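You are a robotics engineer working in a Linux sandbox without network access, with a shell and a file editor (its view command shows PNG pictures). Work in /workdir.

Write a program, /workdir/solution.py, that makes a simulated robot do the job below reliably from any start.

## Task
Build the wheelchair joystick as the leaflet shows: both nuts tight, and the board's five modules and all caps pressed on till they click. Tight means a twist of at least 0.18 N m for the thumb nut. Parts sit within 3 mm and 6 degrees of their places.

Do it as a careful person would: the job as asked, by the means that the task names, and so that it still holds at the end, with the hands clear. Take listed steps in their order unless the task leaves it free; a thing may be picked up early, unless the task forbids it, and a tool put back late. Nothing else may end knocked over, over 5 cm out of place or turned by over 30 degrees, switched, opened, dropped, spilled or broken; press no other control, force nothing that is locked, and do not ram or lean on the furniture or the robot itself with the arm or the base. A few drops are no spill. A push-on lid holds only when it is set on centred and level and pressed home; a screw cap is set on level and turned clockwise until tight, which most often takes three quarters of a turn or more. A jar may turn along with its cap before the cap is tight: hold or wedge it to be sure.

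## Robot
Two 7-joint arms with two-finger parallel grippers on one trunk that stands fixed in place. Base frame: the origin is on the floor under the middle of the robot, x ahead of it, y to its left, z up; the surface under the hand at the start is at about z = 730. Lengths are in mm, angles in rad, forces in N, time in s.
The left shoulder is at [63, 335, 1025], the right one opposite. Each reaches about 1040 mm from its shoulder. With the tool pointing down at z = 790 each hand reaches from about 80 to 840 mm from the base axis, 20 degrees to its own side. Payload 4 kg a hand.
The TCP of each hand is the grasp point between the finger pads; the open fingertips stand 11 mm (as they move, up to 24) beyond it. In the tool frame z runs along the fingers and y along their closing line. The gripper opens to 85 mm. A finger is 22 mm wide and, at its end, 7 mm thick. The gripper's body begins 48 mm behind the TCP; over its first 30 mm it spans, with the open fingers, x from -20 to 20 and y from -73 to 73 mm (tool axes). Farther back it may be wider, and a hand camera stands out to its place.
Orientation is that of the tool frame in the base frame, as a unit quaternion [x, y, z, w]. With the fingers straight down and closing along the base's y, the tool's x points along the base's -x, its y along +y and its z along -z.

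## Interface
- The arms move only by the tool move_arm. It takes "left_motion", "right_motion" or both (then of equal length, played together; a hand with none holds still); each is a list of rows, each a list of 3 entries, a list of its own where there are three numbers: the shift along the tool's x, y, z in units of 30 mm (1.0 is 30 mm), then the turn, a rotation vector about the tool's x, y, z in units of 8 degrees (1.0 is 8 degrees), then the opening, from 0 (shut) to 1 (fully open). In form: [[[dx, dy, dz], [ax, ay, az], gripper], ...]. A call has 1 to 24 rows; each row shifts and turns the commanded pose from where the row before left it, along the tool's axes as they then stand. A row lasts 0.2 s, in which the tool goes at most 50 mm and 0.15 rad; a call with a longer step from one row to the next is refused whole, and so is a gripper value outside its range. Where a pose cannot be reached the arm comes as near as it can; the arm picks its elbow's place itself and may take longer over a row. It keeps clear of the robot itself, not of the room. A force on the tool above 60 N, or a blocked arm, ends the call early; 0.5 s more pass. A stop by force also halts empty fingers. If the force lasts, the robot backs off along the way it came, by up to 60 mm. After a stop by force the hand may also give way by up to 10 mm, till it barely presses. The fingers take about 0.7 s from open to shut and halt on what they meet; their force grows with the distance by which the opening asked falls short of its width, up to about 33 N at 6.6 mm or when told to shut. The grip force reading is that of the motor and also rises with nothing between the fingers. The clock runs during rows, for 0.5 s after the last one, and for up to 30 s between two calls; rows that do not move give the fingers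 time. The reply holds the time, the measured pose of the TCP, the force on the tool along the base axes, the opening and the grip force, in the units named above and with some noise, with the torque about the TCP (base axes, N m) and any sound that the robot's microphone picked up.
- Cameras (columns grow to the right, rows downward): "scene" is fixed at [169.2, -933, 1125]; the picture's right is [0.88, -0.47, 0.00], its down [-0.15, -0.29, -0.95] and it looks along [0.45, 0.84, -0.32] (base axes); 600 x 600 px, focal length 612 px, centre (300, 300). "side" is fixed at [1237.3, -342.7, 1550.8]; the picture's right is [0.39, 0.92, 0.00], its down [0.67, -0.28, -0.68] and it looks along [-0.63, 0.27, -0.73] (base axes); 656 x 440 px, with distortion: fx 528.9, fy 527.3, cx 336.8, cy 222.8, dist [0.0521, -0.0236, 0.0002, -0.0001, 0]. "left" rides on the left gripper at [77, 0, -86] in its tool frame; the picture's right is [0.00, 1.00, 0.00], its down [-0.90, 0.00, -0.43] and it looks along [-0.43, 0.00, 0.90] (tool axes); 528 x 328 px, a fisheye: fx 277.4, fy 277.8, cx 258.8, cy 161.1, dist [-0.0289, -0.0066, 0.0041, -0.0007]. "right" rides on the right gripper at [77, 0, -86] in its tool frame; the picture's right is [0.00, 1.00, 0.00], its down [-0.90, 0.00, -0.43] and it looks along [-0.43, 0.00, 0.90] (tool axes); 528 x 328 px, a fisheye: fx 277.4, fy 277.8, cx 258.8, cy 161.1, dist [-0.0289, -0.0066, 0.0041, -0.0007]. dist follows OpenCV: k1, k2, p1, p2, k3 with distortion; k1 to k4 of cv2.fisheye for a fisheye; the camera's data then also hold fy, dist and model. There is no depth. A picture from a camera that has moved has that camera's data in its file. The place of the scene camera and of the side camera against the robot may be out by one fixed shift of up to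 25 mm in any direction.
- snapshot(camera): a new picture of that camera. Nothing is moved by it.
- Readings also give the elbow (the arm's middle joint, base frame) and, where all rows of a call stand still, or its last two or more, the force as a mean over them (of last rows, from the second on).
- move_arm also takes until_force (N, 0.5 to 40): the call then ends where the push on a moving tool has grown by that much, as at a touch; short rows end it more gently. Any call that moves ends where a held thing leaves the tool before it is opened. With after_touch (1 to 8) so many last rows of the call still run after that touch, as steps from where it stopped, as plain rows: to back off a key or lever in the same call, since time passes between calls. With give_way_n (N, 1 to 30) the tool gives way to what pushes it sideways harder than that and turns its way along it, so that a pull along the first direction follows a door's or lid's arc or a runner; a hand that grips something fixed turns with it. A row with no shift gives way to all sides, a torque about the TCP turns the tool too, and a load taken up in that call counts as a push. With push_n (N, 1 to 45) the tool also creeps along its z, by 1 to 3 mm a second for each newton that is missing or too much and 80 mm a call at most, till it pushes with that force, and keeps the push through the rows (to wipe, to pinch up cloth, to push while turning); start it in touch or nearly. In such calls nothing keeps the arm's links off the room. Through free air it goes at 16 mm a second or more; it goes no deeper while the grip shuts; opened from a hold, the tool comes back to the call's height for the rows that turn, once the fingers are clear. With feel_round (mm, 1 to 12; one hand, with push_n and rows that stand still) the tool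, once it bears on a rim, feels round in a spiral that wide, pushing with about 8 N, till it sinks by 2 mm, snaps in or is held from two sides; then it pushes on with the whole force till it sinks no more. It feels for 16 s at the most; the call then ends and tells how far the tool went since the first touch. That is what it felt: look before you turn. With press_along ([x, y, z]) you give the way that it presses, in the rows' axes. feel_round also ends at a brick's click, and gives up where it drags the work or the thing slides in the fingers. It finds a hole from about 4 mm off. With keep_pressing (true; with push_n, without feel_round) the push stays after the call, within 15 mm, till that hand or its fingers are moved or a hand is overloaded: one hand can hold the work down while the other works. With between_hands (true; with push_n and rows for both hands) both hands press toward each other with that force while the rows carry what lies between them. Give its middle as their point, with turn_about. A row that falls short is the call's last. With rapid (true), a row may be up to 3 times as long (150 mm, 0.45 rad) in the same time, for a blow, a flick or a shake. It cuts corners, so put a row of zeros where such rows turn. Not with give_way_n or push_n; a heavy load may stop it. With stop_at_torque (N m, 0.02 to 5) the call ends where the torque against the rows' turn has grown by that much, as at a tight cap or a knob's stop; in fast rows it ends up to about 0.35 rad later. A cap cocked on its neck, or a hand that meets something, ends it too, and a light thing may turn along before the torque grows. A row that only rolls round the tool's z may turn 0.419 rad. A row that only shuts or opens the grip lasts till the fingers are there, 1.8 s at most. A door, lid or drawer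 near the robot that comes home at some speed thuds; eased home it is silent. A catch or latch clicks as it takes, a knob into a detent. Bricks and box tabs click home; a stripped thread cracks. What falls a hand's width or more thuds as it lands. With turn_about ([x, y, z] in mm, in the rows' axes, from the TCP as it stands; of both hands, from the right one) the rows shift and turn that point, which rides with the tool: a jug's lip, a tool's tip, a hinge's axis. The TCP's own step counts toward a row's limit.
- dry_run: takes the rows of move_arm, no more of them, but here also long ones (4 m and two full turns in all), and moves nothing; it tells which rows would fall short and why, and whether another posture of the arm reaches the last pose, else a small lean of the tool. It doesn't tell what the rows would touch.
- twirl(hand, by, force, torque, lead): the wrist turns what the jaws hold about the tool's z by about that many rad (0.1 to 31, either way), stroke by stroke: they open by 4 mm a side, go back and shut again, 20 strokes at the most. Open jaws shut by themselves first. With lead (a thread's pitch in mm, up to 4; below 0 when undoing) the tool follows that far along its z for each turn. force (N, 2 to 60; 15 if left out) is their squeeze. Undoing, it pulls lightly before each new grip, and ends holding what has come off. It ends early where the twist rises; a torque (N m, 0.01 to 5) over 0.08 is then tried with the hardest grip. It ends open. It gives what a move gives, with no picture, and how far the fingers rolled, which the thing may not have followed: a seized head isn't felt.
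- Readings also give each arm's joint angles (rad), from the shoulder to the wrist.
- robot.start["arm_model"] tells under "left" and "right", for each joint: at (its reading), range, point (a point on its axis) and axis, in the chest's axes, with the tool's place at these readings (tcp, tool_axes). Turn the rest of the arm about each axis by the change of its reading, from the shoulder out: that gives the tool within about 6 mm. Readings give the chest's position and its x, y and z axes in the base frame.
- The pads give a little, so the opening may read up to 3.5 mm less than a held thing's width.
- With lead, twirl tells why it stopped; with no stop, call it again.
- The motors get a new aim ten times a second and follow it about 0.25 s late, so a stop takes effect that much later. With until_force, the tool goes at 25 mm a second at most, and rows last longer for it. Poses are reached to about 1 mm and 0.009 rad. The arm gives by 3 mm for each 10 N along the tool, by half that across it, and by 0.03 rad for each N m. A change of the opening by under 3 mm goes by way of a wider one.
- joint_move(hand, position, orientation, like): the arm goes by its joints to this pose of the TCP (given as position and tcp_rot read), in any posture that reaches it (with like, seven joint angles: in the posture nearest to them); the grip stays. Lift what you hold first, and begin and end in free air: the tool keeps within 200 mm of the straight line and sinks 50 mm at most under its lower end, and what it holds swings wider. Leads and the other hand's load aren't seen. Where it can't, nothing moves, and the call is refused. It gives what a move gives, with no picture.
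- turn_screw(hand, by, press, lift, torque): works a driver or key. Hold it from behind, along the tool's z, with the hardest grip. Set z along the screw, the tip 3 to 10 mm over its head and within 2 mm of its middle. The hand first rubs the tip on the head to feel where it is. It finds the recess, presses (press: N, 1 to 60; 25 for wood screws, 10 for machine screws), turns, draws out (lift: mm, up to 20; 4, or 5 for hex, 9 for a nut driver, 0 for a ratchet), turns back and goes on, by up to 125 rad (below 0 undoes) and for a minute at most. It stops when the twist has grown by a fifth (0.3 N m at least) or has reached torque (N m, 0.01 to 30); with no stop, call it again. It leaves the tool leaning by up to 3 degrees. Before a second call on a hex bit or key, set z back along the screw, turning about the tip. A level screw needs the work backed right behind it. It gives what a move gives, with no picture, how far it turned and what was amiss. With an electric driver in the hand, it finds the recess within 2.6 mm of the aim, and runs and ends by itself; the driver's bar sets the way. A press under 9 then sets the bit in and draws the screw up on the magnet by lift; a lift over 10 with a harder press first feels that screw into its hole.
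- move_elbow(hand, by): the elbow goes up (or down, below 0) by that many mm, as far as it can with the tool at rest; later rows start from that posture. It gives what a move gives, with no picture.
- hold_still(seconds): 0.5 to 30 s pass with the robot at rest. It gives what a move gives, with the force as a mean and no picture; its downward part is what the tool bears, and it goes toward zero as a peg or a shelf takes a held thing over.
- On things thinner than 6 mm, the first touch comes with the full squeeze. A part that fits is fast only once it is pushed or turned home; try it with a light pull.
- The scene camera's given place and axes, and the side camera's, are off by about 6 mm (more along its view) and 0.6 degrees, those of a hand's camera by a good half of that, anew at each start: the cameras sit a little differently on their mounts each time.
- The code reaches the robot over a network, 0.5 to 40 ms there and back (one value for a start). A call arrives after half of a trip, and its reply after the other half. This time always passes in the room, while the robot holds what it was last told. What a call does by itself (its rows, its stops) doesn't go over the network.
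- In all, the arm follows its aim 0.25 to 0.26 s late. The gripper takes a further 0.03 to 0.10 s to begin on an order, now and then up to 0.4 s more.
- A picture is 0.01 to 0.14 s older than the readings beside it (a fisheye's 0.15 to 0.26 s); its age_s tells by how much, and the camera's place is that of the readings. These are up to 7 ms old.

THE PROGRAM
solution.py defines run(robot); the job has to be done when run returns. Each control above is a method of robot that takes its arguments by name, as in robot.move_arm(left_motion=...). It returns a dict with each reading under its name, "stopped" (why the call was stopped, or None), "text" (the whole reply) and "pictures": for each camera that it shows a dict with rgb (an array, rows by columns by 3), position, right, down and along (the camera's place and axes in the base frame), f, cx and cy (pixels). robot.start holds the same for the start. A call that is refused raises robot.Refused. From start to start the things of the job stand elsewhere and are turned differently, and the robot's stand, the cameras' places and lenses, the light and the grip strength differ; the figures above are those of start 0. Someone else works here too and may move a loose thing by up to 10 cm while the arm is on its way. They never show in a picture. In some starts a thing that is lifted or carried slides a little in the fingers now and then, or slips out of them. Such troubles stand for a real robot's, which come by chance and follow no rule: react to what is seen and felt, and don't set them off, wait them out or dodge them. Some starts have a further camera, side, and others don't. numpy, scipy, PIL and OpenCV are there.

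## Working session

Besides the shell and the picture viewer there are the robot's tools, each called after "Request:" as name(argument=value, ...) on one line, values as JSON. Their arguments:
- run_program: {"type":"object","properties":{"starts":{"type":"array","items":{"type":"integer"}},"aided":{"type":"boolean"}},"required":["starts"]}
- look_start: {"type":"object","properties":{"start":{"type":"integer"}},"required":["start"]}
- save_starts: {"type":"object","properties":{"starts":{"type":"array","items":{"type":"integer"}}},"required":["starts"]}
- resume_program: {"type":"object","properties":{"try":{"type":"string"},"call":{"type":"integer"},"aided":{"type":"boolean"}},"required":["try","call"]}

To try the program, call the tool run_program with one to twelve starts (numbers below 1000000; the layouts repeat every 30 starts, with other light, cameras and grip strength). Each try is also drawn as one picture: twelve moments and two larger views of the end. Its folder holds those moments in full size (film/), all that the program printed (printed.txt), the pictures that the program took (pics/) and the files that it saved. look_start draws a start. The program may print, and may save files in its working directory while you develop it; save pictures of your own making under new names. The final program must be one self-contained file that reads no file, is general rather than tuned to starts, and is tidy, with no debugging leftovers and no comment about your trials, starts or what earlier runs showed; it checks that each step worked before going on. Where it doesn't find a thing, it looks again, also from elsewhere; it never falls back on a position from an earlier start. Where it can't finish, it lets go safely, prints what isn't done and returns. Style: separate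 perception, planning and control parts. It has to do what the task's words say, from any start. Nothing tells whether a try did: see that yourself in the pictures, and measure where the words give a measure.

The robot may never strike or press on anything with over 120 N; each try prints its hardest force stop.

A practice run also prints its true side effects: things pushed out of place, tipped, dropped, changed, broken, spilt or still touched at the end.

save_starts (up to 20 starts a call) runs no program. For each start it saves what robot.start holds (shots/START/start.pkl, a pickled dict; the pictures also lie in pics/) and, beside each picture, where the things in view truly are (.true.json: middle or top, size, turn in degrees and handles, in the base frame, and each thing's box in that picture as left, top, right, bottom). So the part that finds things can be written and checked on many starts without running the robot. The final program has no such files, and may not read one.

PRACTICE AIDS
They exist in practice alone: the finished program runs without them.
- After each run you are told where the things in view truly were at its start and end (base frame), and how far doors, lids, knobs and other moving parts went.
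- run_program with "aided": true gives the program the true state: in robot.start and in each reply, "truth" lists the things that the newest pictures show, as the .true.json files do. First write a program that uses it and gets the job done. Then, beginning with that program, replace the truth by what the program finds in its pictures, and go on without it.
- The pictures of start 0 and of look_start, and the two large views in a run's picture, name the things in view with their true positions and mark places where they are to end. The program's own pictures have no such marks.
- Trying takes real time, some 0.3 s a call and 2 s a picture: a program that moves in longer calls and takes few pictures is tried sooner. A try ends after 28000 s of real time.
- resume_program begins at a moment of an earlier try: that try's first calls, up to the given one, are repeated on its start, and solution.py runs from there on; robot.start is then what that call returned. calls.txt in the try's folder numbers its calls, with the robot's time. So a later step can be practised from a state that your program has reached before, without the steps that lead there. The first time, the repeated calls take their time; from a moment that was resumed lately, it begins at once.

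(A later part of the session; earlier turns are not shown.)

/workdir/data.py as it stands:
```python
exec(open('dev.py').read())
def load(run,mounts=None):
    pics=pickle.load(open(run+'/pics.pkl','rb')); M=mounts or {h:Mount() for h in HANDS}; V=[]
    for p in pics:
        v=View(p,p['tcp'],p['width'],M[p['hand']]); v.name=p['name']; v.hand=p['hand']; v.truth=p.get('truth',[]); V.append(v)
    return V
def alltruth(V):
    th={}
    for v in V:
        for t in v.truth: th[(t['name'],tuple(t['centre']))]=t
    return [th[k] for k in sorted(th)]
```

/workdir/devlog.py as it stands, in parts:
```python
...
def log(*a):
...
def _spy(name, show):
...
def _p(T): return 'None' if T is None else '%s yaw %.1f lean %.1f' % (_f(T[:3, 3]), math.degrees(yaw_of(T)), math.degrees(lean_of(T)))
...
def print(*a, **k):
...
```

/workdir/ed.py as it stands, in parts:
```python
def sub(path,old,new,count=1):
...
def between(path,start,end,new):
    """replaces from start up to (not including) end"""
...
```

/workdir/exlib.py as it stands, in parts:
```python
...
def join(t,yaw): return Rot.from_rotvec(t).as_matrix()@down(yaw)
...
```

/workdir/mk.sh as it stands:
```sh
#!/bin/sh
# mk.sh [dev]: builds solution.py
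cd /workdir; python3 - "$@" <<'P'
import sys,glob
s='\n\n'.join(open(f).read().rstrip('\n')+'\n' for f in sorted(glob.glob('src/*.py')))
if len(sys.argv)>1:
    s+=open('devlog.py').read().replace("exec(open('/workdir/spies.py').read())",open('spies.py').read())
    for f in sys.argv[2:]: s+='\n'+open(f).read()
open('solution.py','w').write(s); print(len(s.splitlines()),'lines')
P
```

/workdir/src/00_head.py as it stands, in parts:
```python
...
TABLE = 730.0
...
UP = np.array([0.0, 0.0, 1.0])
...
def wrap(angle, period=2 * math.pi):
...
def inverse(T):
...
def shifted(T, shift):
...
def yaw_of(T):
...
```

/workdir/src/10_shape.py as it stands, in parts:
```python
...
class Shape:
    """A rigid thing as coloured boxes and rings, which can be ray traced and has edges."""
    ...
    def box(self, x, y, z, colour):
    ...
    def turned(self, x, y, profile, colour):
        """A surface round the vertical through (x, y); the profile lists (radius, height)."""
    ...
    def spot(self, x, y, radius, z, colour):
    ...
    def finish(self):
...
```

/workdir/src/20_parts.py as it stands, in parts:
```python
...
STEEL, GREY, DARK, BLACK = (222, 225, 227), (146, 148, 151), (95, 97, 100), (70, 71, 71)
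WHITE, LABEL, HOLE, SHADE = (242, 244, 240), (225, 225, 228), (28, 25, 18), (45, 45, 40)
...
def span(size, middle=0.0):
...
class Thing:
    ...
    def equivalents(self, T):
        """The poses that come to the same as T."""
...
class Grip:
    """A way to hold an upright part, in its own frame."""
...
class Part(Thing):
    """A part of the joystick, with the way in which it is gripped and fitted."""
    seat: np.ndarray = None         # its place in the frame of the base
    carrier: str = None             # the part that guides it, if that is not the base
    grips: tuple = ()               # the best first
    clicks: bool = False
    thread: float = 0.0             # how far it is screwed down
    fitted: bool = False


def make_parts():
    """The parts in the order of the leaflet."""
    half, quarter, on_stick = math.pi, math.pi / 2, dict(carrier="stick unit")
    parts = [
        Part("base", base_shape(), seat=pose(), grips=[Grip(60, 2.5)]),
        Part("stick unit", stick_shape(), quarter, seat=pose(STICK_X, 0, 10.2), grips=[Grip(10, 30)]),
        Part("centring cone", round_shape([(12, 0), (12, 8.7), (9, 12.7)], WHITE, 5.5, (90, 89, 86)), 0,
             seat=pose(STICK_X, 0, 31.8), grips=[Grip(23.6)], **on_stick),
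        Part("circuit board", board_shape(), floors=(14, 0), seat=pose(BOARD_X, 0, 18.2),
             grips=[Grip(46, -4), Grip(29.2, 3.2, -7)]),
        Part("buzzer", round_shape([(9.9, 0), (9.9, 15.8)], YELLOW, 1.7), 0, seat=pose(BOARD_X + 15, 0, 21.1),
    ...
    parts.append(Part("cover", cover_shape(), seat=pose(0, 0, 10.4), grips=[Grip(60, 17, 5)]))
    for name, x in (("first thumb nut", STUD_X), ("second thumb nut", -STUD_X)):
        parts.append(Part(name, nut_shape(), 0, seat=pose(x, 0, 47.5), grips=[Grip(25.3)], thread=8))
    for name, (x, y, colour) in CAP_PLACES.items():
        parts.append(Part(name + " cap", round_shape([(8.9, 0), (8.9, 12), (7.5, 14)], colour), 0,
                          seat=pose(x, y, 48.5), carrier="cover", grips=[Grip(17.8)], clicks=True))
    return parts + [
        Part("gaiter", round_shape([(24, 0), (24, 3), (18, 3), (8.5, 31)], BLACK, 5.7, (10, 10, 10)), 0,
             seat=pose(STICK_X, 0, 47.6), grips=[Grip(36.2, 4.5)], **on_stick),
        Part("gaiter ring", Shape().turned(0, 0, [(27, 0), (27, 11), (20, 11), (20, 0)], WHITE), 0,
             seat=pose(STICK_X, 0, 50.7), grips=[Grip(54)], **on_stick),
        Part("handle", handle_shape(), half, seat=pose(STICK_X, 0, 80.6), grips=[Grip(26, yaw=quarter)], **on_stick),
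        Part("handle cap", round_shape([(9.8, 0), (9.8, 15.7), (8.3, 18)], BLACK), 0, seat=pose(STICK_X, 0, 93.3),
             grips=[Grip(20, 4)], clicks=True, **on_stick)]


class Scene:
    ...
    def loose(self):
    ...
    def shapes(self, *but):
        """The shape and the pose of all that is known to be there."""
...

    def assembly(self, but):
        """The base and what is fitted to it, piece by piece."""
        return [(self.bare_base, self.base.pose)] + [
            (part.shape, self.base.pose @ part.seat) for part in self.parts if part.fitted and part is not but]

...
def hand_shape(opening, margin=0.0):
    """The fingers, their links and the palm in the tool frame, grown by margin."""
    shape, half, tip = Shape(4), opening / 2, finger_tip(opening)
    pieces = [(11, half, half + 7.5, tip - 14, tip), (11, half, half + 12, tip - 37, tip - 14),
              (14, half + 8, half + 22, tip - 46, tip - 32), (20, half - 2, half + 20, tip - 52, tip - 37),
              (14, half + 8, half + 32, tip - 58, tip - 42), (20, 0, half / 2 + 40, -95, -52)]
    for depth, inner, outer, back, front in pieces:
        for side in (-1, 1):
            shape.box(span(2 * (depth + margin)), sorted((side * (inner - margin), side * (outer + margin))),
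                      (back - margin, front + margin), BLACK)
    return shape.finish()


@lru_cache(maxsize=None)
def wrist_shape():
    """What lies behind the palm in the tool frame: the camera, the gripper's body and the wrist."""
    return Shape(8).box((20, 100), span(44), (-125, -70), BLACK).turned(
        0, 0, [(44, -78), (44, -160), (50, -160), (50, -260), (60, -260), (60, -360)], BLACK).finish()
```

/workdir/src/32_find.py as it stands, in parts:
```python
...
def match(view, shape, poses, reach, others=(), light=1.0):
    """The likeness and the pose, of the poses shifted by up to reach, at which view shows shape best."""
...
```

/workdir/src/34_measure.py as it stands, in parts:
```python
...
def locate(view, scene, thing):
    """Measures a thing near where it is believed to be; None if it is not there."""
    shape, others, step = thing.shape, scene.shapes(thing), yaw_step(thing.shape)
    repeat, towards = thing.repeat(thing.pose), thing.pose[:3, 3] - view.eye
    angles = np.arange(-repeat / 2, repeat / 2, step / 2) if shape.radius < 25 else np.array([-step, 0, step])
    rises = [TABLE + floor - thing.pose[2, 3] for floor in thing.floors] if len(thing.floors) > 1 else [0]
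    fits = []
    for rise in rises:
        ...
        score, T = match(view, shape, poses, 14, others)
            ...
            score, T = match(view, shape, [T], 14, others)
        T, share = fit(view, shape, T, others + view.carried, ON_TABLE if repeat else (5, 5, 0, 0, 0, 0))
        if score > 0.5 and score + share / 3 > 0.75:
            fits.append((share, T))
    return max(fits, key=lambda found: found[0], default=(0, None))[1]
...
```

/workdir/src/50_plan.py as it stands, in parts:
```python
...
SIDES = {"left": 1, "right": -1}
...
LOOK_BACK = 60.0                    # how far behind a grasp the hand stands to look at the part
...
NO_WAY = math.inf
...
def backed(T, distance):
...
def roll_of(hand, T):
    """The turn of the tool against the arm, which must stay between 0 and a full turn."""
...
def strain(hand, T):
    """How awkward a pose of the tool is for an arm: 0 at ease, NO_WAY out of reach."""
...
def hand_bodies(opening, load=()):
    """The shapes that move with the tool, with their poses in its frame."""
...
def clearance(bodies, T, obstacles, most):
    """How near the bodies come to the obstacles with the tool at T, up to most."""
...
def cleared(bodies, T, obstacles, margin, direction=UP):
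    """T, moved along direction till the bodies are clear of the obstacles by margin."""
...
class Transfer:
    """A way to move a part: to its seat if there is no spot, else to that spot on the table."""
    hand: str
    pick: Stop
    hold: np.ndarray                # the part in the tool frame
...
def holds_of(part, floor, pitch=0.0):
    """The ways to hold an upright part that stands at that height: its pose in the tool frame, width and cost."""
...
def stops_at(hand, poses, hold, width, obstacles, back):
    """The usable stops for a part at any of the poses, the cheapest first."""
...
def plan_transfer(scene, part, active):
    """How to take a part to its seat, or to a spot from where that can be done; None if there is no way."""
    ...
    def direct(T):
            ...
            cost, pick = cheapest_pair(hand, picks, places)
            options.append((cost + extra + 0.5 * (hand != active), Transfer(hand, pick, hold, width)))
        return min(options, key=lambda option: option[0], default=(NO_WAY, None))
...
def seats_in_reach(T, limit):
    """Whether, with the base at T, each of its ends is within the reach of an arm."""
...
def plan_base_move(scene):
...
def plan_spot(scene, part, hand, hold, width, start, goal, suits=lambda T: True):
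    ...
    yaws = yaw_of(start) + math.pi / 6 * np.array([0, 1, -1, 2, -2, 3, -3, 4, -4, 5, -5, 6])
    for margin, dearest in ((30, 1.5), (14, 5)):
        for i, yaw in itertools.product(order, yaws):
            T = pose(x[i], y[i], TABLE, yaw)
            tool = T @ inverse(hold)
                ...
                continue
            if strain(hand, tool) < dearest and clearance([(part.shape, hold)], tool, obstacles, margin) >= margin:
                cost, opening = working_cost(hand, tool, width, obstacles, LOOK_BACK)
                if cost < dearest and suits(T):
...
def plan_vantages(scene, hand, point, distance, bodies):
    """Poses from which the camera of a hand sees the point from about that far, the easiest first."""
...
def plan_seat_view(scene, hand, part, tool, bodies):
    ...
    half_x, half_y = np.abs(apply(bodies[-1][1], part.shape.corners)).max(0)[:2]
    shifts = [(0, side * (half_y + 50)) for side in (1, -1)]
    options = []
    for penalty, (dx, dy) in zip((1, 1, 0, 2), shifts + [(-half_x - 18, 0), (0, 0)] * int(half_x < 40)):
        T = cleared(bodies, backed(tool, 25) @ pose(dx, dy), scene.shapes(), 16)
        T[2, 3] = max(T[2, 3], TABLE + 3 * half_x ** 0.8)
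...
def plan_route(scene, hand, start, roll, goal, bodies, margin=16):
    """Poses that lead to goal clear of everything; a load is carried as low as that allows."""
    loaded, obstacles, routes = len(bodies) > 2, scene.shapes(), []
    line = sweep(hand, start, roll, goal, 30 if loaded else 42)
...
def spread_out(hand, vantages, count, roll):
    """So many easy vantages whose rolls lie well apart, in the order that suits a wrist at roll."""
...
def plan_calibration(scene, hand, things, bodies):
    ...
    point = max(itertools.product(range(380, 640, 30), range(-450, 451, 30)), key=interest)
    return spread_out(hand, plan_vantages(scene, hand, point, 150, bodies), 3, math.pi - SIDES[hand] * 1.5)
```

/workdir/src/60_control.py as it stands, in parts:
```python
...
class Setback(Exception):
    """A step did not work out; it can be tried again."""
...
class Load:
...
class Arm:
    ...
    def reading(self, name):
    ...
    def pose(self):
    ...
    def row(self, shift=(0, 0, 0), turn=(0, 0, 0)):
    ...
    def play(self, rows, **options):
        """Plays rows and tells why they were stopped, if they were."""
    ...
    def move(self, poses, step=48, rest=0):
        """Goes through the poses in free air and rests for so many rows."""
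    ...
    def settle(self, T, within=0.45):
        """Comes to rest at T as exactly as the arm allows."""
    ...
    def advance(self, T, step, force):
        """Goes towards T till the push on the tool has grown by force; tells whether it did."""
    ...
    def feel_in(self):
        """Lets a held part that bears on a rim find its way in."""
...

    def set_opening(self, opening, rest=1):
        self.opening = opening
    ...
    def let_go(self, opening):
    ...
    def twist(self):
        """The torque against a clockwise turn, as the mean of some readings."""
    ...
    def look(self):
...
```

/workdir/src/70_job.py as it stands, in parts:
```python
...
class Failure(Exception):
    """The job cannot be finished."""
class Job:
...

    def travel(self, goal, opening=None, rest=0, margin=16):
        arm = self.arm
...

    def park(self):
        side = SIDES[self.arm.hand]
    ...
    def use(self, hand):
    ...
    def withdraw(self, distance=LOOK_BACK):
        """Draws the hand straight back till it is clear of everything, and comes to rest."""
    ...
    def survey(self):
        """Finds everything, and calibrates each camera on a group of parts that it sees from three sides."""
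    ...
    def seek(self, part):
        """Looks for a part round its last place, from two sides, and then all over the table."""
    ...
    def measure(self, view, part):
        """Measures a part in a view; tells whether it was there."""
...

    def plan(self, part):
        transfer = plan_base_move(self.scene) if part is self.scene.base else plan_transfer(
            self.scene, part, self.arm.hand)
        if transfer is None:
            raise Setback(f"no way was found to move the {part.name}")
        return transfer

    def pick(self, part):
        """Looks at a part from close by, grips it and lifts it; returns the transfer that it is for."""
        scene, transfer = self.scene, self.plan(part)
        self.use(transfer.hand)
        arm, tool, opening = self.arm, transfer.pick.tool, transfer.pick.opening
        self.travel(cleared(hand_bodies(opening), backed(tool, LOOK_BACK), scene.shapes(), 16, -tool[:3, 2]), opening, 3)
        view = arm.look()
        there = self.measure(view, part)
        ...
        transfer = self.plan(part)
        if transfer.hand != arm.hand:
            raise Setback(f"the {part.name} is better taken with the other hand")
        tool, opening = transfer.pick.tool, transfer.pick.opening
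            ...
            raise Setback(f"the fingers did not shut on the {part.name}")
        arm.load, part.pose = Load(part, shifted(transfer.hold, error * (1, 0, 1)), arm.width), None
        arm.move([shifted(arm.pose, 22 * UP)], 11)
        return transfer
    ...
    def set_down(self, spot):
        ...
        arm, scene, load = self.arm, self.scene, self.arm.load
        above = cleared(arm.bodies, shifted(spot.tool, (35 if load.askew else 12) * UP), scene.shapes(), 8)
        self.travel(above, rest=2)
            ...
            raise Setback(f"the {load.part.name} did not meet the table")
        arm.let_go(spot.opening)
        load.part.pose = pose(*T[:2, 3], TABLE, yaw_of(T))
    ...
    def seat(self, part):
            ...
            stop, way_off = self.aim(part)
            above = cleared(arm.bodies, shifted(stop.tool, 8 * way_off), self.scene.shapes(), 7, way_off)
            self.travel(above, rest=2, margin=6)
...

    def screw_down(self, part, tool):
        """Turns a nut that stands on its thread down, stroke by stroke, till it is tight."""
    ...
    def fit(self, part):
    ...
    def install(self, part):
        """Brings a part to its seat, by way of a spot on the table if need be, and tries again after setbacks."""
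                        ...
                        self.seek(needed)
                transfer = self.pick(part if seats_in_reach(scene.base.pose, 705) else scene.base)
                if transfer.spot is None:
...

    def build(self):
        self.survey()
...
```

```bash
cd /workdir; cat fake.py; cat t13.py; cat rv.py
```

```text
"""Kinematic stand-in for the robot (development only)."""
exec(open('data.py').read())
CAM=geo.start(0)['pictures']['left']
class Refused(Exception): pass
class Fake:
    Refused=Refused
    def __init__(s,layout,poses,seed=0,events=None):
        s.rng=np.random.default_rng(seed); st=geo.start(layout); s.t=0; s.snaps=0; s.events=events or {}
        s.T={h:rigid(st[h+'_position'],Rotation.from_quat(st[h+'_tcp_rot']).as_rotvec()) for h in HANDS}
        s.roll={h:math.pi-SIDES[h]*st[h+'_joint angles'][6] for h in HANDS}
        s.roll={h:s.roll[h]+wrap(roll_of(h,s.T[h])-s.roll[h]) for h in HANDS}
        s.w={h:85. for h in HANDS}; s.held={h:None for h in HANDS}; s.torque=0
        s.sc=Scene(); s.all=s.sc.parts+[s.sc.rest,s.sc.leaflet]
        for p in s.all: p.pose=poses[p.name].copy(); p.on=False; p.angle=0; p.snapped=False
        s.M={h:Mount() for h in HANDS}
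        for h in HANDS: s.M[h].pose=s.M[h].pose@rigid(s.rng.normal(0,[1.5,1.5,3]),s.rng.normal(0,0.004,3))
        s.start=s.reply(); s.hits={}; s.carried=0; s.lifts=0
    def reply(s,stopped=None,heard=()):
        r={'stopped':stopped,'text':'\n'.join('heard: '+x for x in heard),'t':s.t,'pictures':{}}
        for h in HANDS:
            r.update({h+'_position':s.T[h][:3,3].round(1).tolist(),h+'_tcp_rot':Rotation.from_matrix(s.T[h][:3,:3]).as_quat().round(3).tolist(),h+'_gripper_width':s.w[h],
                h+'_joint angles':[0]*6+[SIDES[h]*(math.pi-s.roll[h])],h+'_wrist_torque':[0,0,s.torque],h+'_wrist_force':[0,0,0]})
        return r
    def seat_of(s,p):
        for q in s.sc.parts[1:]:
            if q is p or (q.thread and p.thread):
                S=s.sc.base.pose@q.seat
                if math.dist(S[:2,3],p.pose[:2,3])<3: return S
    def support(s,p):
        S=s.seat_of(p)
        if S is not None: return S[2,3]+p.thread*(1-min(1,p.angle/38.7))
        if p.name=='circuit board' and math.dist(p.pose[:2,3],s.sc.rest.pose[:2,3])<10: return TABLE+14
        return TABLE
    def put(s,p,T):
        if p is s.sc.base:
            for q in s.sc.parts:
                if q.on: q.pose=T@inverse(p.pose)@q.pose
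        p.pose=T
    def move_arm(s,left_motion=None,right_motion=None,until_force=None,stop_at_torque=None,**kw):
        h='left' if left_motion else 'right'; rows=left_motion or right_motion; assert 1<=len(rows)<=24; heard=[]; s.t+=0.5
        for d,a,g in rows:
            d=np.array(d)*30; a=np.radians(np.array(a)*8); assert 0<=g<=1 and np.linalg.norm(d)<=50 and np.linalg.norm(a)<=(0.419 if not a[:2].any() and not d.any() else 0.15),(d,a)
            s.t+=max(0.2,np.linalg.norm(d)/25 if until_force else 0); T0=s.T[h]; T=T0@rigid(d,a)
            if s.held[h] and g*85>s.w[h]+1:
                p=s.held[h][0]; s.held[h]=None; s.torque=0; z=s.support(p)
                if p.pose[2,3]-z>2: print('   FAKE dropped',p.name,p.pose[2,3]-z)
                s.put(p,pose(*p.pose[:2,3],z,yaw_of(p.pose))); p.on=s.seat_of(p) is not None
            if not s.held[h]:
                w0=s.w[h]; s.w[h]=g*85
                for p in s.sc.parts:
                    H=inverse(T0)@p.pose
                    if np.linalg.norm(H[:3,3])>90: continue
                    P=apply(H,p.shape.edges(apply(inverse(H),[300,0,0]))[0]); P=P[(abs(P[:,0])<11)&(P[:,2]<finger_tip(max(0,w0-14))-0.2)&(P[:,2]>-12)]
                    if len(P)>3 and abs(P[:,1]).max()<w0/2+1 and g*85<np.ptp(P[:,1]) and (not p.on or p.thread or np.ptp(P[:,1])>15):
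                        wd=np.ptp(P[:,1]); wd=min([gr.width for gr in p.grips if abs(gr.width-wd)<(1.5 if p.name!='gaiter' else 20)] or [wd])
                        H[1,3]-=(P[:,1].max()+P[:,1].min())/2; s.held[h]=(p,H); s.w[h]=wd; p.on=False; s.lifts+=1; s.carried=0; break
            w=np.linalg.norm(wrist_of(h,T))
            if w>725 or w<250: s.hits['reach %s'%h]=round(w)
            s.roll[h]+=wrap(roll_of(h,T)-s.roll[h])
            if not -0.1<s.roll[h]<6.38: s.hits['roll %s'%h]=round(s.roll[h],2)
            s.T[h]=T; bodies=hand_bodies(s.w[h]); p=None
            if s.held[h]:
                p,H=s.held[h]; s.put(p,T@H); s.carried+=np.linalg.norm(d)
                ev=s.events.get(s.lifts)
                if ev and s.carried>ev[1]:
                    del s.events[s.lifts]
                    if ev[0]=='slip':
                        s.held[h]=None; s.w[h]=0; s.put(p,pose(*p.pose[:2,3],TABLE,yaw_of(p.pose))@(ev[2] if len(ev)>2 else np.eye(4))); print('   FAKE slip',p.name); return s.reply('the held thing left the tool')
                    if ev[0]=='slide': s.held[h]=(p,ev[2]@H); print('   FAKE slide',p.name)
                    if ev[0]=='base': s.put(s.sc.base,s.sc.base.pose@ev[2]); print('   FAKE base moved')
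                if p.thread and s.seat_of(p) is not None and not d.any() and p.pose[2,3]<s.support(p)+1:
                    p.angle+=a[2]; s.held[h]=(p,inverse(T)@shifted(p.pose,UP*(s.support(p)-p.pose[2,3]))); s.torque=0.3*(p.angle>38.7)
                    if s.torque and stop_at_torque: return s.reply('torque')
                under=s.support(p)-min(p.pose[2,3],p.pose[2,3] if p.pose[2,2]>0.95 else apply(p.pose,p.shape.points)[:,2].min())
                if under>0 and d.any() and T[2,3]<T0[2,3]:
                    s.T[h]=shifted(T,UP*under); s.put(p,s.T[h]@H)
                    if not until_force: s.hits['ram '+p.name]=under
                    elif until_force>10 and p.clicks: heard=['snap']; p.snapped=True
                    if until_force: return s.reply('force',heard)
                if s.seat_of(p) is None and p.pose[2,3]>s.support(p)+3: bodies=bodies+[(p.shape,H)]
            for q in s.all:
                if q is not p and not(p is s.sc.base and q.on) and not (getattr(q,'thread',0) and q.on and s.w[h]<26) and clearance(bodies,s.T[h],[(q.shape,q.pose)],0.3)<0.3: s.hits['hit %s %s'%(q.name,p.name if p else '')]=round(s.t)
            o='left' if h=='right' else 'right'
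            if np.linalg.norm((s.T[h]-s.T[o])[:2,3])<170: s.hits['arms']=round(s.t)
        return s.reply(None,heard)
    def snapshot(s,camera):
        h=camera; s.snaps+=1; C=s.T[h]@Mount().pose
        pic=dict(CAM,right=C[:3,0],down=C[:3,1],along=C[:3,2],position=C[:3,3]); v=View(pic,s.T[h][:3,3],s.w[h],s.M[h])
        sc=[(hand_shape(round(s.w[h])),s.T[h])]+[(p.shape,p.pose) for p in s.all if p is not s.sc.leaflet]+[(SHEET,s.sc.leaflet.pose)]
        im=blur(draw(v,sc)[0],0.8)*1.02+s.rng.normal(0,2,(328,528,3)); pic['rgb']=np.clip(im,0,255).astype(np.uint8)
        return {'pictures':{h:pic}}
SHEET=Shape().box((0,3),span(420),(0,297),(150,150,160)).finish()
def layout_poses(n):
    return pickle.load(open('tmp/layouts.pkl','rb'))[n]
def report(f):
    bad=[]
    for p in f.sc.parts[1:]:
        S=f.seat_of(p)
        if S is None or abs(p.pose[2,3]-S[2,3])>1 or (p.clicks and not p.snapped) or (p.period and abs(wrap(yaw_of(p.pose)-yaw_of(S),p.period))>0.05): bad.append(p.name)
    return 't %.0f snaps %d lifts %d bad %s hits %s'%(f.t,f.snaps,f.lifts,bad,f.hits)
if __name__=='__main__':
    for n in map(int,sys.argv[1:]):
        t=time.time(); f=Fake(n,layout_poses(n),n); run(f); print('LAYOUT',n,'cpu %.0f'%(time.time()-t),report(f),flush=True)
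exec(open('fake.py').read().split("if __name__")[0])
import traceback
def prepared(n,upto,events=None):
    """a Job whose scene is the truth, with parts before upto fitted"""
    f=Fake(n,layout_poses(n),n,events); job=Job(f); sc=job.scene
    for h in HANDS: job.arms[h].mount.pose=f.M[h].pose.copy()
    for p,q in zip(sc.parts+[sc.rest,sc.leaflet],f.all): p.pose=q.pose.copy()
    sc.area=cv2.convexHull(np.float32([p.pose[:2,3] for p in sc.parts]))
    for p,q in zip(sc.parts[1:upto],f.all[1:upto]):
        q.pose=sc.base.pose@q.seat; q.on=q.snapped=True; q.angle=40; sc.attach(p)
    job.arm=job.arms['left']; job.park(); job.arm=job.arms['right']; f.hits={}
    return f,job
if __name__=='__main__' and sys.argv[0]=='t13.py':
    for n in map(int,sys.argv[1:]):
        f,job=prepared(n,1); job.survey=lambda:None; t=time.time()
        try: job.build()
        except Exception: traceback.print_exc()
        print('LAYOUT',n,'cpu %.0f'%(time.time()-t),report(f),flush=True)
"""loads the views of a run"""
exec(open('/workdir/dev.py').read())
import glob
def rundir(r):
    r=str(r); return r if '/' in r else sorted(glob.glob('/workdir/runs/%s_start%s'%(('*',r) if '_' not in r else tuple(r.split('_')))))[-1]
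def views(r):
    out=[]; f=open(rundir(r)+'/views.pkl','rb'); parts={p.name:p for p in make_parts()}
    while True:
        try: p=pickle.load(f)
        except Exception: break
        p['rgb']=cv2.imdecode(p['rgb'],1); m=Mount(); m.pose=p['mount']
        v=View(p,p['tcp'],p['width'],m,[(parts[p['load'][0]].shape,p['load'][1])] if p['load'] else [])
        v.raw=p; v.name=p['name']; v.hand=p['hand']; v.truth=p['truth']; v.i=len(out); out.append(v)
    return out
def scene_of(v):
    sc=Scene()
    for p in (*sc.parts,sc.rest,sc.leaflet): p.pose=v.raw['belief'].get(p.name)
    for p in sc.parts:
        if p.name in v.raw['fitted']: sc.attach(p)
    return sc
def img(v,label=None,crop=None):
    im=v.rgb[::-1,::-1,::-1].astype(np.uint8).copy()
    if crop: x0,y0,x1,y1,s=crop; im=cv2.resize(im[y0:y1,x0:x1],None,fx=s,fy=s,interpolation=cv2.INTER_CUBIC)
    cv2.putText(im,label or '%d %s'%(v.i,v.name[-28:]),(5,im.shape[0]-8),0,0.5,(0,0,255),1,cv2.LINE_AA); return im
if __name__=='__main__' and len(sys.argv)>1 and sys.argv[0]=='rv.py':
    ims=[]; crop=None
    for a in sys.argv[1:]:
        if a.startswith('c='): crop=tuple(map(int,a[2:].split(','))); continue
        r,idx=a.split(':'); V=views(r); ims+=[img(V[int(i)],'%s:%s %s'%(r,i,V[int(i)].name[-22:]),crop) for i in idx.split(',')]
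    tile(ims,'/workdir/tmp/a.png',1600)
```

View /workdir/start0/pics/000_side.png

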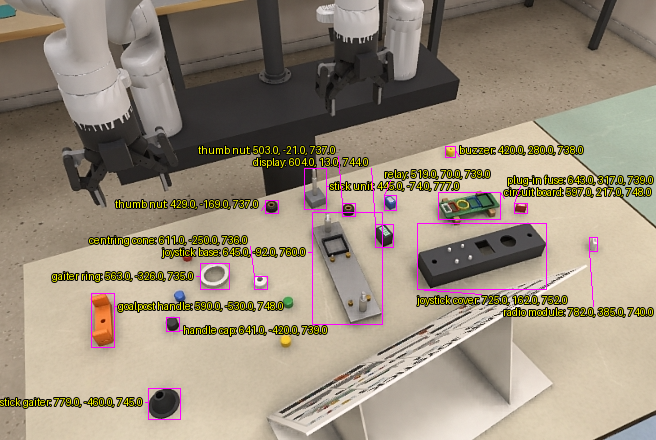

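```bash
cd /workdir && for s in 4 8; do echo == $s; grep "XX" runs/015_start$s/log.txt | sed 's/XX //' | awk '/^step/{printf "%s/%s ", $3, $6; next}{print ""; print substr($0,1,330)}'; done; grep -n "screw_down.turn" runs/015_start4/log.txt | tail -6 | cut -c1-250
```

```text
== 4
w25.4/0.022 w25.4/0.018 w25.4/-0.012 w25.1/0.028 w25.1/0.034 w25.1/0.092 w25.1/0.070 w25.1/0.118 w25.4/0.160 w25.4/0.130 w25.8/0.078 w25.8/0.074 w25.8/0.014 w25.8/-0.012 w25.6/-0.008 w25.3/-0.078 w25.3/0.070 w25.3/0.076 w25.9/0.136 w26.0/0.112 w26.0/0.070 w26.0/0.056 
slow 0.15 True turned 0.01 Tz -0.05

slow 0.2 True turned 0.02 Tz -0.02

slow 0.25 True turned 0.03 Tz -0.03

slow 0.3 True turned 0.04 Tz 0.02

twirl 0.2 ['fingers rolled: 0.017', 'strokes: 2', 'stopped: the twist at the wrist rose to the torque asked for']

twirl 0.3 ['fingers rolled: 0.995', 'strokes: 1']
== 8
w26.1/0.056 w26.1/0.038 w26.1/0.076 w26.1/0.100 w26.1/0.104 w25.4/0.044 w25.4/-0.080 w25.3/0.154 w25.3/0.172 w25.3/0.216 w25.3/0.318 w25.4/0.288 w25.4/0.372 w25.4/0.336 w25.9/0.302 w25.9/0.250 w25.9/0.212 w25.6/0.166 w25.6/0.074 w25.0/0.238 w25.0/0.300 w25.4/0.358 
slow 0.15 True turned 0.03 Tz -0.57

slow 0.2 True turned 0.03 Tz -0.49

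slow 0.25 True turned 0.03 Tz -0.36

slow 0.3 True turned 0.05 Tz -0.43

twirl 0.2 ['fingers rolled: 0.017', 'strokes: 2', 'stopped: the twist at the wrist rose to the torque asked for']

twirl 0.3 ['fingers rolled: 0.017', 'strokes: 2', 'stopped: the twist at the wrist rose to the torque asked for']
186:#140 t355 r _build.fit.screw_down.turn r10 stop_at_torque=0.1 p[633.4 12.2 805.7] e[-0.5 0.2 0.5] y2.65 w25.0 F[-2.3 0.7 0.0] Tz-0.04  
187:#141 t359 r _build.fit.screw_down.turn r10  p[633.3 11.8 805.5] e[-0.6 -0.2 0.3] y-0.34 w34.4 F[0.8 0.4 -0.4] Tz0.02  
188:#142 t363 r _build.fit.screw_down.turn r10 stop_at_torque=0.1 p[632.9 12.8 805.0] e[-1.0 0.8 -0.2] y2.64 w26.2 F[-3.5 -1.7 0.0] Tz-0.03  
189:#143 t367 r _build.fit.screw_down.turn r10  p[634.5 12.6 805.6] e[0.6 0.6 0.4] y-0.34 w34.1 F[0.6 0.8 0.0] Tz0.01  
190:#144 t369 r _build.fit.screw_down.turn r10 stop_at_torque=0.1 p[633.1 12.1 805.1] e[-0.8 0.1 -0.1] y-1.83 w25.7 F[-1.8 -2.1 0.5] Tz-0.01 STOP stopped in row 7 (right hand): the torque grew by the amount asked; the commanded pose is now the measur
191:#145 t371 r _build.fit.screw_down.turn r5  p[634.0 11.8 804.1] e[0.1 -0.2 -1.1] y-0.33 w33.7 F[-0.9 0.4 -0.8] Tz0.02  
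```

```bash
cd /workdir && cat > e1.py <<'E'
from ed import *
# ---- hand model
between('20_parts.py','    pieces = [(11, half','def wrist_shape' ,'''    swing = math.acos((half - 4.9) / 57.15) - math.radians(56.2)
    joint, elbow = np.array([half + 25.7, tip - 50]), np.array([30.6 + 31.8 * math.cos(swing), 31.8 * math.sin(swing) - 82.4])
    pieces = [(11, half, half + 7.5, tip - 14, tip), (11, half, half + 12, tip - 37, tip - 14),
              (14, half + 8, half + 22, tip - 46, tip - 32), (20, half - 2, half + 20, tip - 52, tip - 37),
              (14, half + 8, half + 32, tip - 58, tip - 42), (20, 0, half / 2 + 40, -95, -52)]
    pieces += [(14, y - 20, y + 6.5, z - 6.5, z + 6.5) for y, z in np.linspace(joint, elbow, 4)[1:]]
    for depth, inner, outer, back, front in pieces:
        for side in (-1, 1):
            shape.box(span(2 * (depth + margin)), sorted((side * (inner - margin), side * (outer + margin))),
                      (back - margin, front + margin), BLACK)
    return shape.finish()


@lru_cache(maxsize=None)
def drum_shape(radius, height):
    return Shape(8).turned(0, 0, [(radius, 0), (radius, height), (0, height)], GREY).finish()


@lru_cache(maxsize=None)
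''')
sub('20_parts.py','''(-125, -70), BLACK).turned(''','''(-125, -70), BLACK).box((20, 75), span(92), (-195, -160), WHITE).turned(''')
sub('20_parts.py','Grip(36.2, 4.5)','Grip(34.9, 4.5)')
sub('20_parts.py','''    clicks: bool = False
''','''    rim: tuple = (2, 20)            # the heights over its seat between which it can catch on a rim
    clicks: bool = False
''')
sub('20_parts.py','''on_stick = math.pi, math.pi / 2, dict(carrier="stick unit")''','''on_stick = math.pi, math.pi / 2, dict(carrier="stick unit", rim=(12, 80))''')
sub('20_parts.py','''grips=[Grip(20, 4)], clicks=True, **on_stick)]''','''carrier="stick unit", grips=[Grip(20, 4)], clicks=True)]''')
sub('20_parts.py','''    def assembly(self, but):''','''    def hideouts(self):
        """The shape and the pose of the space in which each lost part may be."""
        return [(drum_shape(round(part.shape.radius) + 100, round(part.shape.high[2] + part.floors[0])),
                 pose(*part.last_place[:2], TABLE))
                for part in self.loose() if part.pose is None and part.last_place is not None]

    def assembly(self, but):''')
# ---- planning
sub('50_plan.py','len(bodies) > 2, scene.shapes(), []','len(bodies) > 2, scene.shapes() + scene.hideouts(), []')
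sub('50_plan.py','''    """A way to move a part: to its seat if there is no spot, else to that spot on the table."""
''','''    """A way to move a part: to its seat if there is no spot, else to that spot on the table."""
    part: Part
''')
sub('50_plan.py','Transfer(hand, pick','Transfer(part, hand, pick',2)
sub('50_plan.py','''            if strain(hand, tool) < dearest and clearance([(part.shape, hold)], tool, obstacles, margin) >= margin:
''','''            if strain(hand, tool) < dearest and clearance(bodies, tool, obstacles, margin) >= margin:
''')
sub('50_plan.py','''    for margin, dearest in ((30, 1.5), (14, 5)):
        for i, yaw in itertools.product(order, yaws):
''','''    load = [(part.shape, hold)]
    for bodies, margin, dearest in ((load + hand_bodies(width), 25, 1.5), (load, 14, 5)):
        for i, yaw in itertools.product(order, yaws):
''')
sub('50_plan.py','''side * (half_y + 50))''','''side * (half_y + 50 + 0.35 * half_x))''')
sub('50_plan.py','''pose(dx, dy), scene.shapes(), 16)''','''pose(dx, dy), scene.shapes(), 24)''')
sub('50_plan.py','''    return spread_out(hand, plan_vantages(scene, hand, point, 150, bodies), 3, math.pi - SIDES[hand] * 1.5)''',
'''    vantages = spread_out(hand, plan_vantages(scene, hand, point, 150, bodies), 3, math.pi - SIDES[hand] * 1.5)
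    aside = [cleared(bodies, T @ pose(*shift), scene.shapes(), 20) for T, shift in zip(vantages, ((0, 55), (45, 0), (0, -55)))]
    return [T if strain(hand, T) < NO_WAY else centred for T, centred in zip(aside, vantages)]''')
# ---- measuring
sub('34_measure.py','''        if score > 0.5 and score + share / 3 > 0.75:
''','''        if score > 0.5 and score + share / 3 > 0.75 and (shape.radius < 100 or math.dist(T[:2, 3], thing.pose[:2, 3]) < 8):
''')
# ---- control
sub('60_control.py','''    def set_opening(self''','''    def wiggle_in(self):
        """Frees a held part that binds, by small turns under a light push."""
        self.play([self.row(turn=(0, 0, turn)) for turn in (0.02, -0.02, -0.02, 0.02) * 3] + [self.row()], push_n=8)

    def set_opening(self''')
# ---- job
between('70_job.py','    def travel(','    def park','''    def travel(self, goal, opening=None, rest=0, margin=None):
        arm = self.arm
        bodies = hand_bodies(max(arm.width, opening)) if opening else arm.bodies
        route = plan_route(self.scene, arm.hand, arm.pose, arm.roll, goal, bodies, margin or (23 if arm.load else 18))
        if opening and opening != arm.opening:
            arm.move(route[:1], 25)
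            arm.opening, route = opening, route[1:]
        arm.move(route, 30 if arm.load else 48, rest)

''')
between('70_job.py','    def plan(self, part)','        self.use(transfer.hand)','''    def plan(self, part):
        """How to move the part; or the base, if that stands where the part cannot be brought to it."""
        scene, transfer = self.scene, None
        if part is not scene.base and seats_in_reach(scene.base.pose, 705):
            transfer = plan_transfer(scene, part, self.arm.hand)
        transfer = transfer or plan_base_move(scene)
        if transfer is None:
            raise Setback(f"no way was found to move the {part.name}")
        return transfer

    def pick(self, transfer):
        """Looks at a part from close by, grips it and lifts it; returns the transfer as it then is."""
        scene, part = self.scene, transfer.part
''')
sub('70_job.py','''        if transfer.hand != arm.hand:
            raise Setback(f"the {part.name} is better taken with the other hand")''','''        if transfer.hand != arm.hand or transfer.part is not part:
            raise Setback(f"the {part.name} has to be reached in another way")''')
sub('70_job.py','scene.shapes(), 16, -tool[:3, 2]), opening, 3)','scene.shapes(), 18, -tool[:3, 2]), opening, 3)')
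sub('70_job.py','''        arm.load, part.pose = Load(part, shifted(transfer.hold, error * (1, 0, 1)), arm.width), None
''','''        arm.load = Load(part, shifted(transfer.hold, error * (1, 0, 1)), arm.width)
        part.pose = part.last_place = None
''')
between('70_job.py','        above = cleared(arm.bodies, shifted(spot.tool','        arm.let_go(spot.opening)','''        self.travel(cleared(arm.bodies, shifted(spot.tool, 30 * UP), scene.shapes(), 8), rest=2)
        arm.advance(shifted(spot.tool, -8 * UP), 3, 3)
        T = arm.pose @ load.hold
''')
between('70_job.py','            above = cleared(arm.bodies, shifted(stop.tool, 8','    def screw_down','''            high, above = (cleared(arm.bodies, shifted(stop.tool, margin * way_off), self.scene.shapes(), margin, way_off)
                           for margin in (21, 7))
            self.travel(high, rest=2, margin=19)
            if not arm.advance(above, 5, 4):
                arm.settle(above)
            if self.lower(part, stop.tool, way_off):
                return stop
            self.withdraw(10)
        raise Setback(f"the {part.name} did not go onto its seat")

    def lower(self, part, tool, way_off):
        """Goes down to tool, and works the part in where it catches; tells whether it is home."""
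        arm = self.arm

        def height():
            return arm.pose[2, 3] - tool[2, 3]

        def home():
            return arm.sounds[-1:] == ["snap"] if part.clicks else -4 < height() < 2.2

        def push(force):
            arm.advance(shifted(arm.pose, -UP * (max(height(), 0) + 3 + 0.6 * force)), 1.2, force)

        arm.sounds.clear()
        touched = arm.advance(shifted(tool, 4 * way_off), 2.5, 2.5) or arm.advance(shifted(tool, -5 * UP), 1.2, 2)
        if not touched or height() > part.rim[1]:
            return home() and part.clicks
        if not home():
            push(12 if part.clicks else 5)
        if not home() and part.period and height() > 2:
            arm.wiggle_in()
        if not home() and height() > part.rim[0]:
            arm.feel_in()
        for force in (16, 22) * part.clicks:
            if not home():
                push(force)
        return home()

''')
sub('70_job.py','self.pick(part if seats_in_reach(scene.base.pose, 705) else scene.base)','self.pick(self.plan(part))')
between('70_job.py','    def build(self)',None,'''    def straighten_handle(self):
        """Looks at the handle, which turns freely on the stick, and sets it across the base again if need be."""
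        scene, handle = self.scene, self.scene.part("handle")
        hold, width, _ = next(holds_of(handle, TABLE))
        for _ in range(3):
            arm, seat = self.arm, scene.base.pose @ handle.seat
            vantages = plan_vantages(scene, arm.hand, seat[:3, 3], 190, arm.bodies)
            self.travel(min(vantages, key=lambda v: v[0] + 0.3 * abs(roll_of(arm.hand, v[1]) - arm.roll))[1], 60, rest=3)
            view = arm.look()
            if not self.measure(view, scene.base):
                self.seek(scene.base)
                continue
            T = measure_turned(view, scene, handle)
            turn = wrap(yaw_of(T) - yaw_of(scene.base.pose), math.pi)
            if abs(turn) < 0.05:
                return
            stops = stops_at(arm.hand, handle.equivalents(T), hold, width, scene.shapes(scene.base), LOOK_BACK)
            if stops:
                self.travel(backed(stops[0].tool, LOOK_BACK), width + 14)
                arm.advance(stops[0].tool, 5, 4)
                arm.turn(turn, width - 2, rest=1)
                arm.let_go(width + 14)
                self.withdraw()
        raise Failure("the handle does not stand across the base")

    def build(self):
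        self.survey()
        for part in self.scene.parts[1:]:
            self.install(part)
            print(f"Fitted the {part.name}.")
        self.straighten_handle()

    def leave(self):
        """Sets down what the hand still holds, and takes it out of the way."""
        for step in (self.recover, self.recover, self.park):
            if self.arm.load or step == self.park:
                try:
                    step()
                except (Failure, Setback) as failure:
                    print(f"While leaving: {failure}.")


def run(robot):
    job = Job(robot)
    try:
        job.build()
        print("The joystick is built.")
    except (Failure, Setback, robot.Refused) as failure:
        missing = [part.name for part in job.scene.loose()[1:]]
        print(f"Stopped: {failure}. Not fitted: {', '.join(missing) or 'nothing'}.")
    job.leave()
''')
open('src/34_measure.py','a').write('''

def measure_turned(view, scene, part):
    """The pose of a fitted part that is free to turn on its seat."""
    seat, others = scene.base.pose @ part.seat, scene.assembly(part)
    poses = [seat @ pose(yaw=yaw) for yaw in np.arange(0, part.period, 0.06)]
    T = match(view, part.shape, poses, 4, [other for other in others if other[1][2, 3] > seat[2, 3]])[1]
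    return fit(view, part.shape, T, others)[0]
''')
open('spies.py','a').write('''_spy('measure_turned', lambda T, view, scene, part: '%s %s' % (part.name, _p(inverse(scene.base.pose @ part.seat) @ T)))
''')
E
python3 e1.py && cat > x1.py <<'E'
def _tighten(self, first, stroke, wide):
    arm = self.arm; second = _S.setdefault('nuts', 0); _S['nuts'] += 1
    def yaw(tag):
        arm.look(); t = [t for t in _S['truth'] if 'nut' in t['name'] and math.dist(t['centre'][:2], arm.pose[:2, 3]) < 10]
        log('XX %s yaw %s g%.0f w%.1f' % (tag, t[0]['yaw'] if t else None, arm.reading('grip_force'), arm.width))
    def back():
        arm.turn(roll_of(arm.hand, arm.pose) - roll_of(arm.hand, first) or 0.01, wide, rest=1)
    def slow(n):
        arm.set_opening(0, 2); yaw('gripped')
        for i in range(n):
            arm.turn(0.07, 0, rest=2); yaw('slow T%.2f' % arm.twist())
        back(); yaw('open')
    def fast(a):
        st = arm.turn(min(a, stroke), 0, rest=1); yaw('fast %.1f T%.2f' % (a, arm.reading('wrist_torque')[2])); back(); yaw('open')
    def tw(tq):
        r = arm.robot.twirl(hand=arm.hand, by=min(1.2, stroke), force=60, torque=tq, lead=1.25); arm.readings.update(r)
        yaw('twirl %.2f %s' % (tq, [l for l in r['text'].splitlines() if not l.startswith(('left', 'right', 'chest', 't:'))])); arm.opening = wide; arm.move([first], 5, rest=2)
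    yaw('stopped')
    if not second: slow(9); tw(0.2); tw(0.25); fast(1.2); fast(1.2); fast(2.4)
    else: tw(0.2); tw(0.25); fast(1.2); fast(1.2); slow(9); fast(1.2)
    return True
Job.tighten = _tighten
E
export OMP_NUM_THREADS=1 OPENBLAS_NUM_THREADS=1; ./mk.sh; cat dev.py | head; (timeout 550 python3 t13.py 0 > tmp/f0.txt 2>&1 &  timeout 550 python3 fake.py 2 > tmp/f2.txt 2>&1; wait); tail -n 5 tmp/f0.txt tmp/f2.txt; grep -h Setback tmp/f0.txt tmp/f2.txt
```

```text
1794 lines
import glob as _g
for f in sorted(_g.glob('/workdir/src/*.py')): exec(compile(open(f).read(),f,'exec'))
import pickle,geo,time,sys
np.set_printoptions(precision=3,suppress=True,linewidth=160)
_s=open('/workdir/dev1.py').read(); exec(_s[_s.index('def overlay'):])
NAMES={'joystick base':'base','joystick cover':'cover','plug-in fuse':'fuse','stick gaiter':'gaiter','goalpost handle':'handle'}
def tpose(t): return pose(*t['centre'][:2],t['foot_top_z'][0],np.radians(t['yaw']))
def allpx(v): 
    U,V=np.meshgrid(np.arange(528.),np.arange(328.)); return np.stack([U,V],-1)
def draw(v,scene):
==> tmp/f0.txt <==
          ~~~~~~~~^^^^^
  File "/workdir/t13.py", line 5, in prepared
    f=Fake(n,layout_poses(n),n,events); job=Job(f); sc=job.scene
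  File "<string>", line 14, in __init__
AttributeError: 'NoneType' object has no attribute 'copy'

==> tmp/f2.txt <==
Fitted the gaiter ring.
Fitted the handle.
Fitted the handle cap.
The joystick is built.
LAYOUT 2 cpu 295 t 876 snaps 103 lifts 60 bad [] hits {}
```

```bash
cd /workdir && ./mk.sh dev x1.py
```

```text
1898 lines
```

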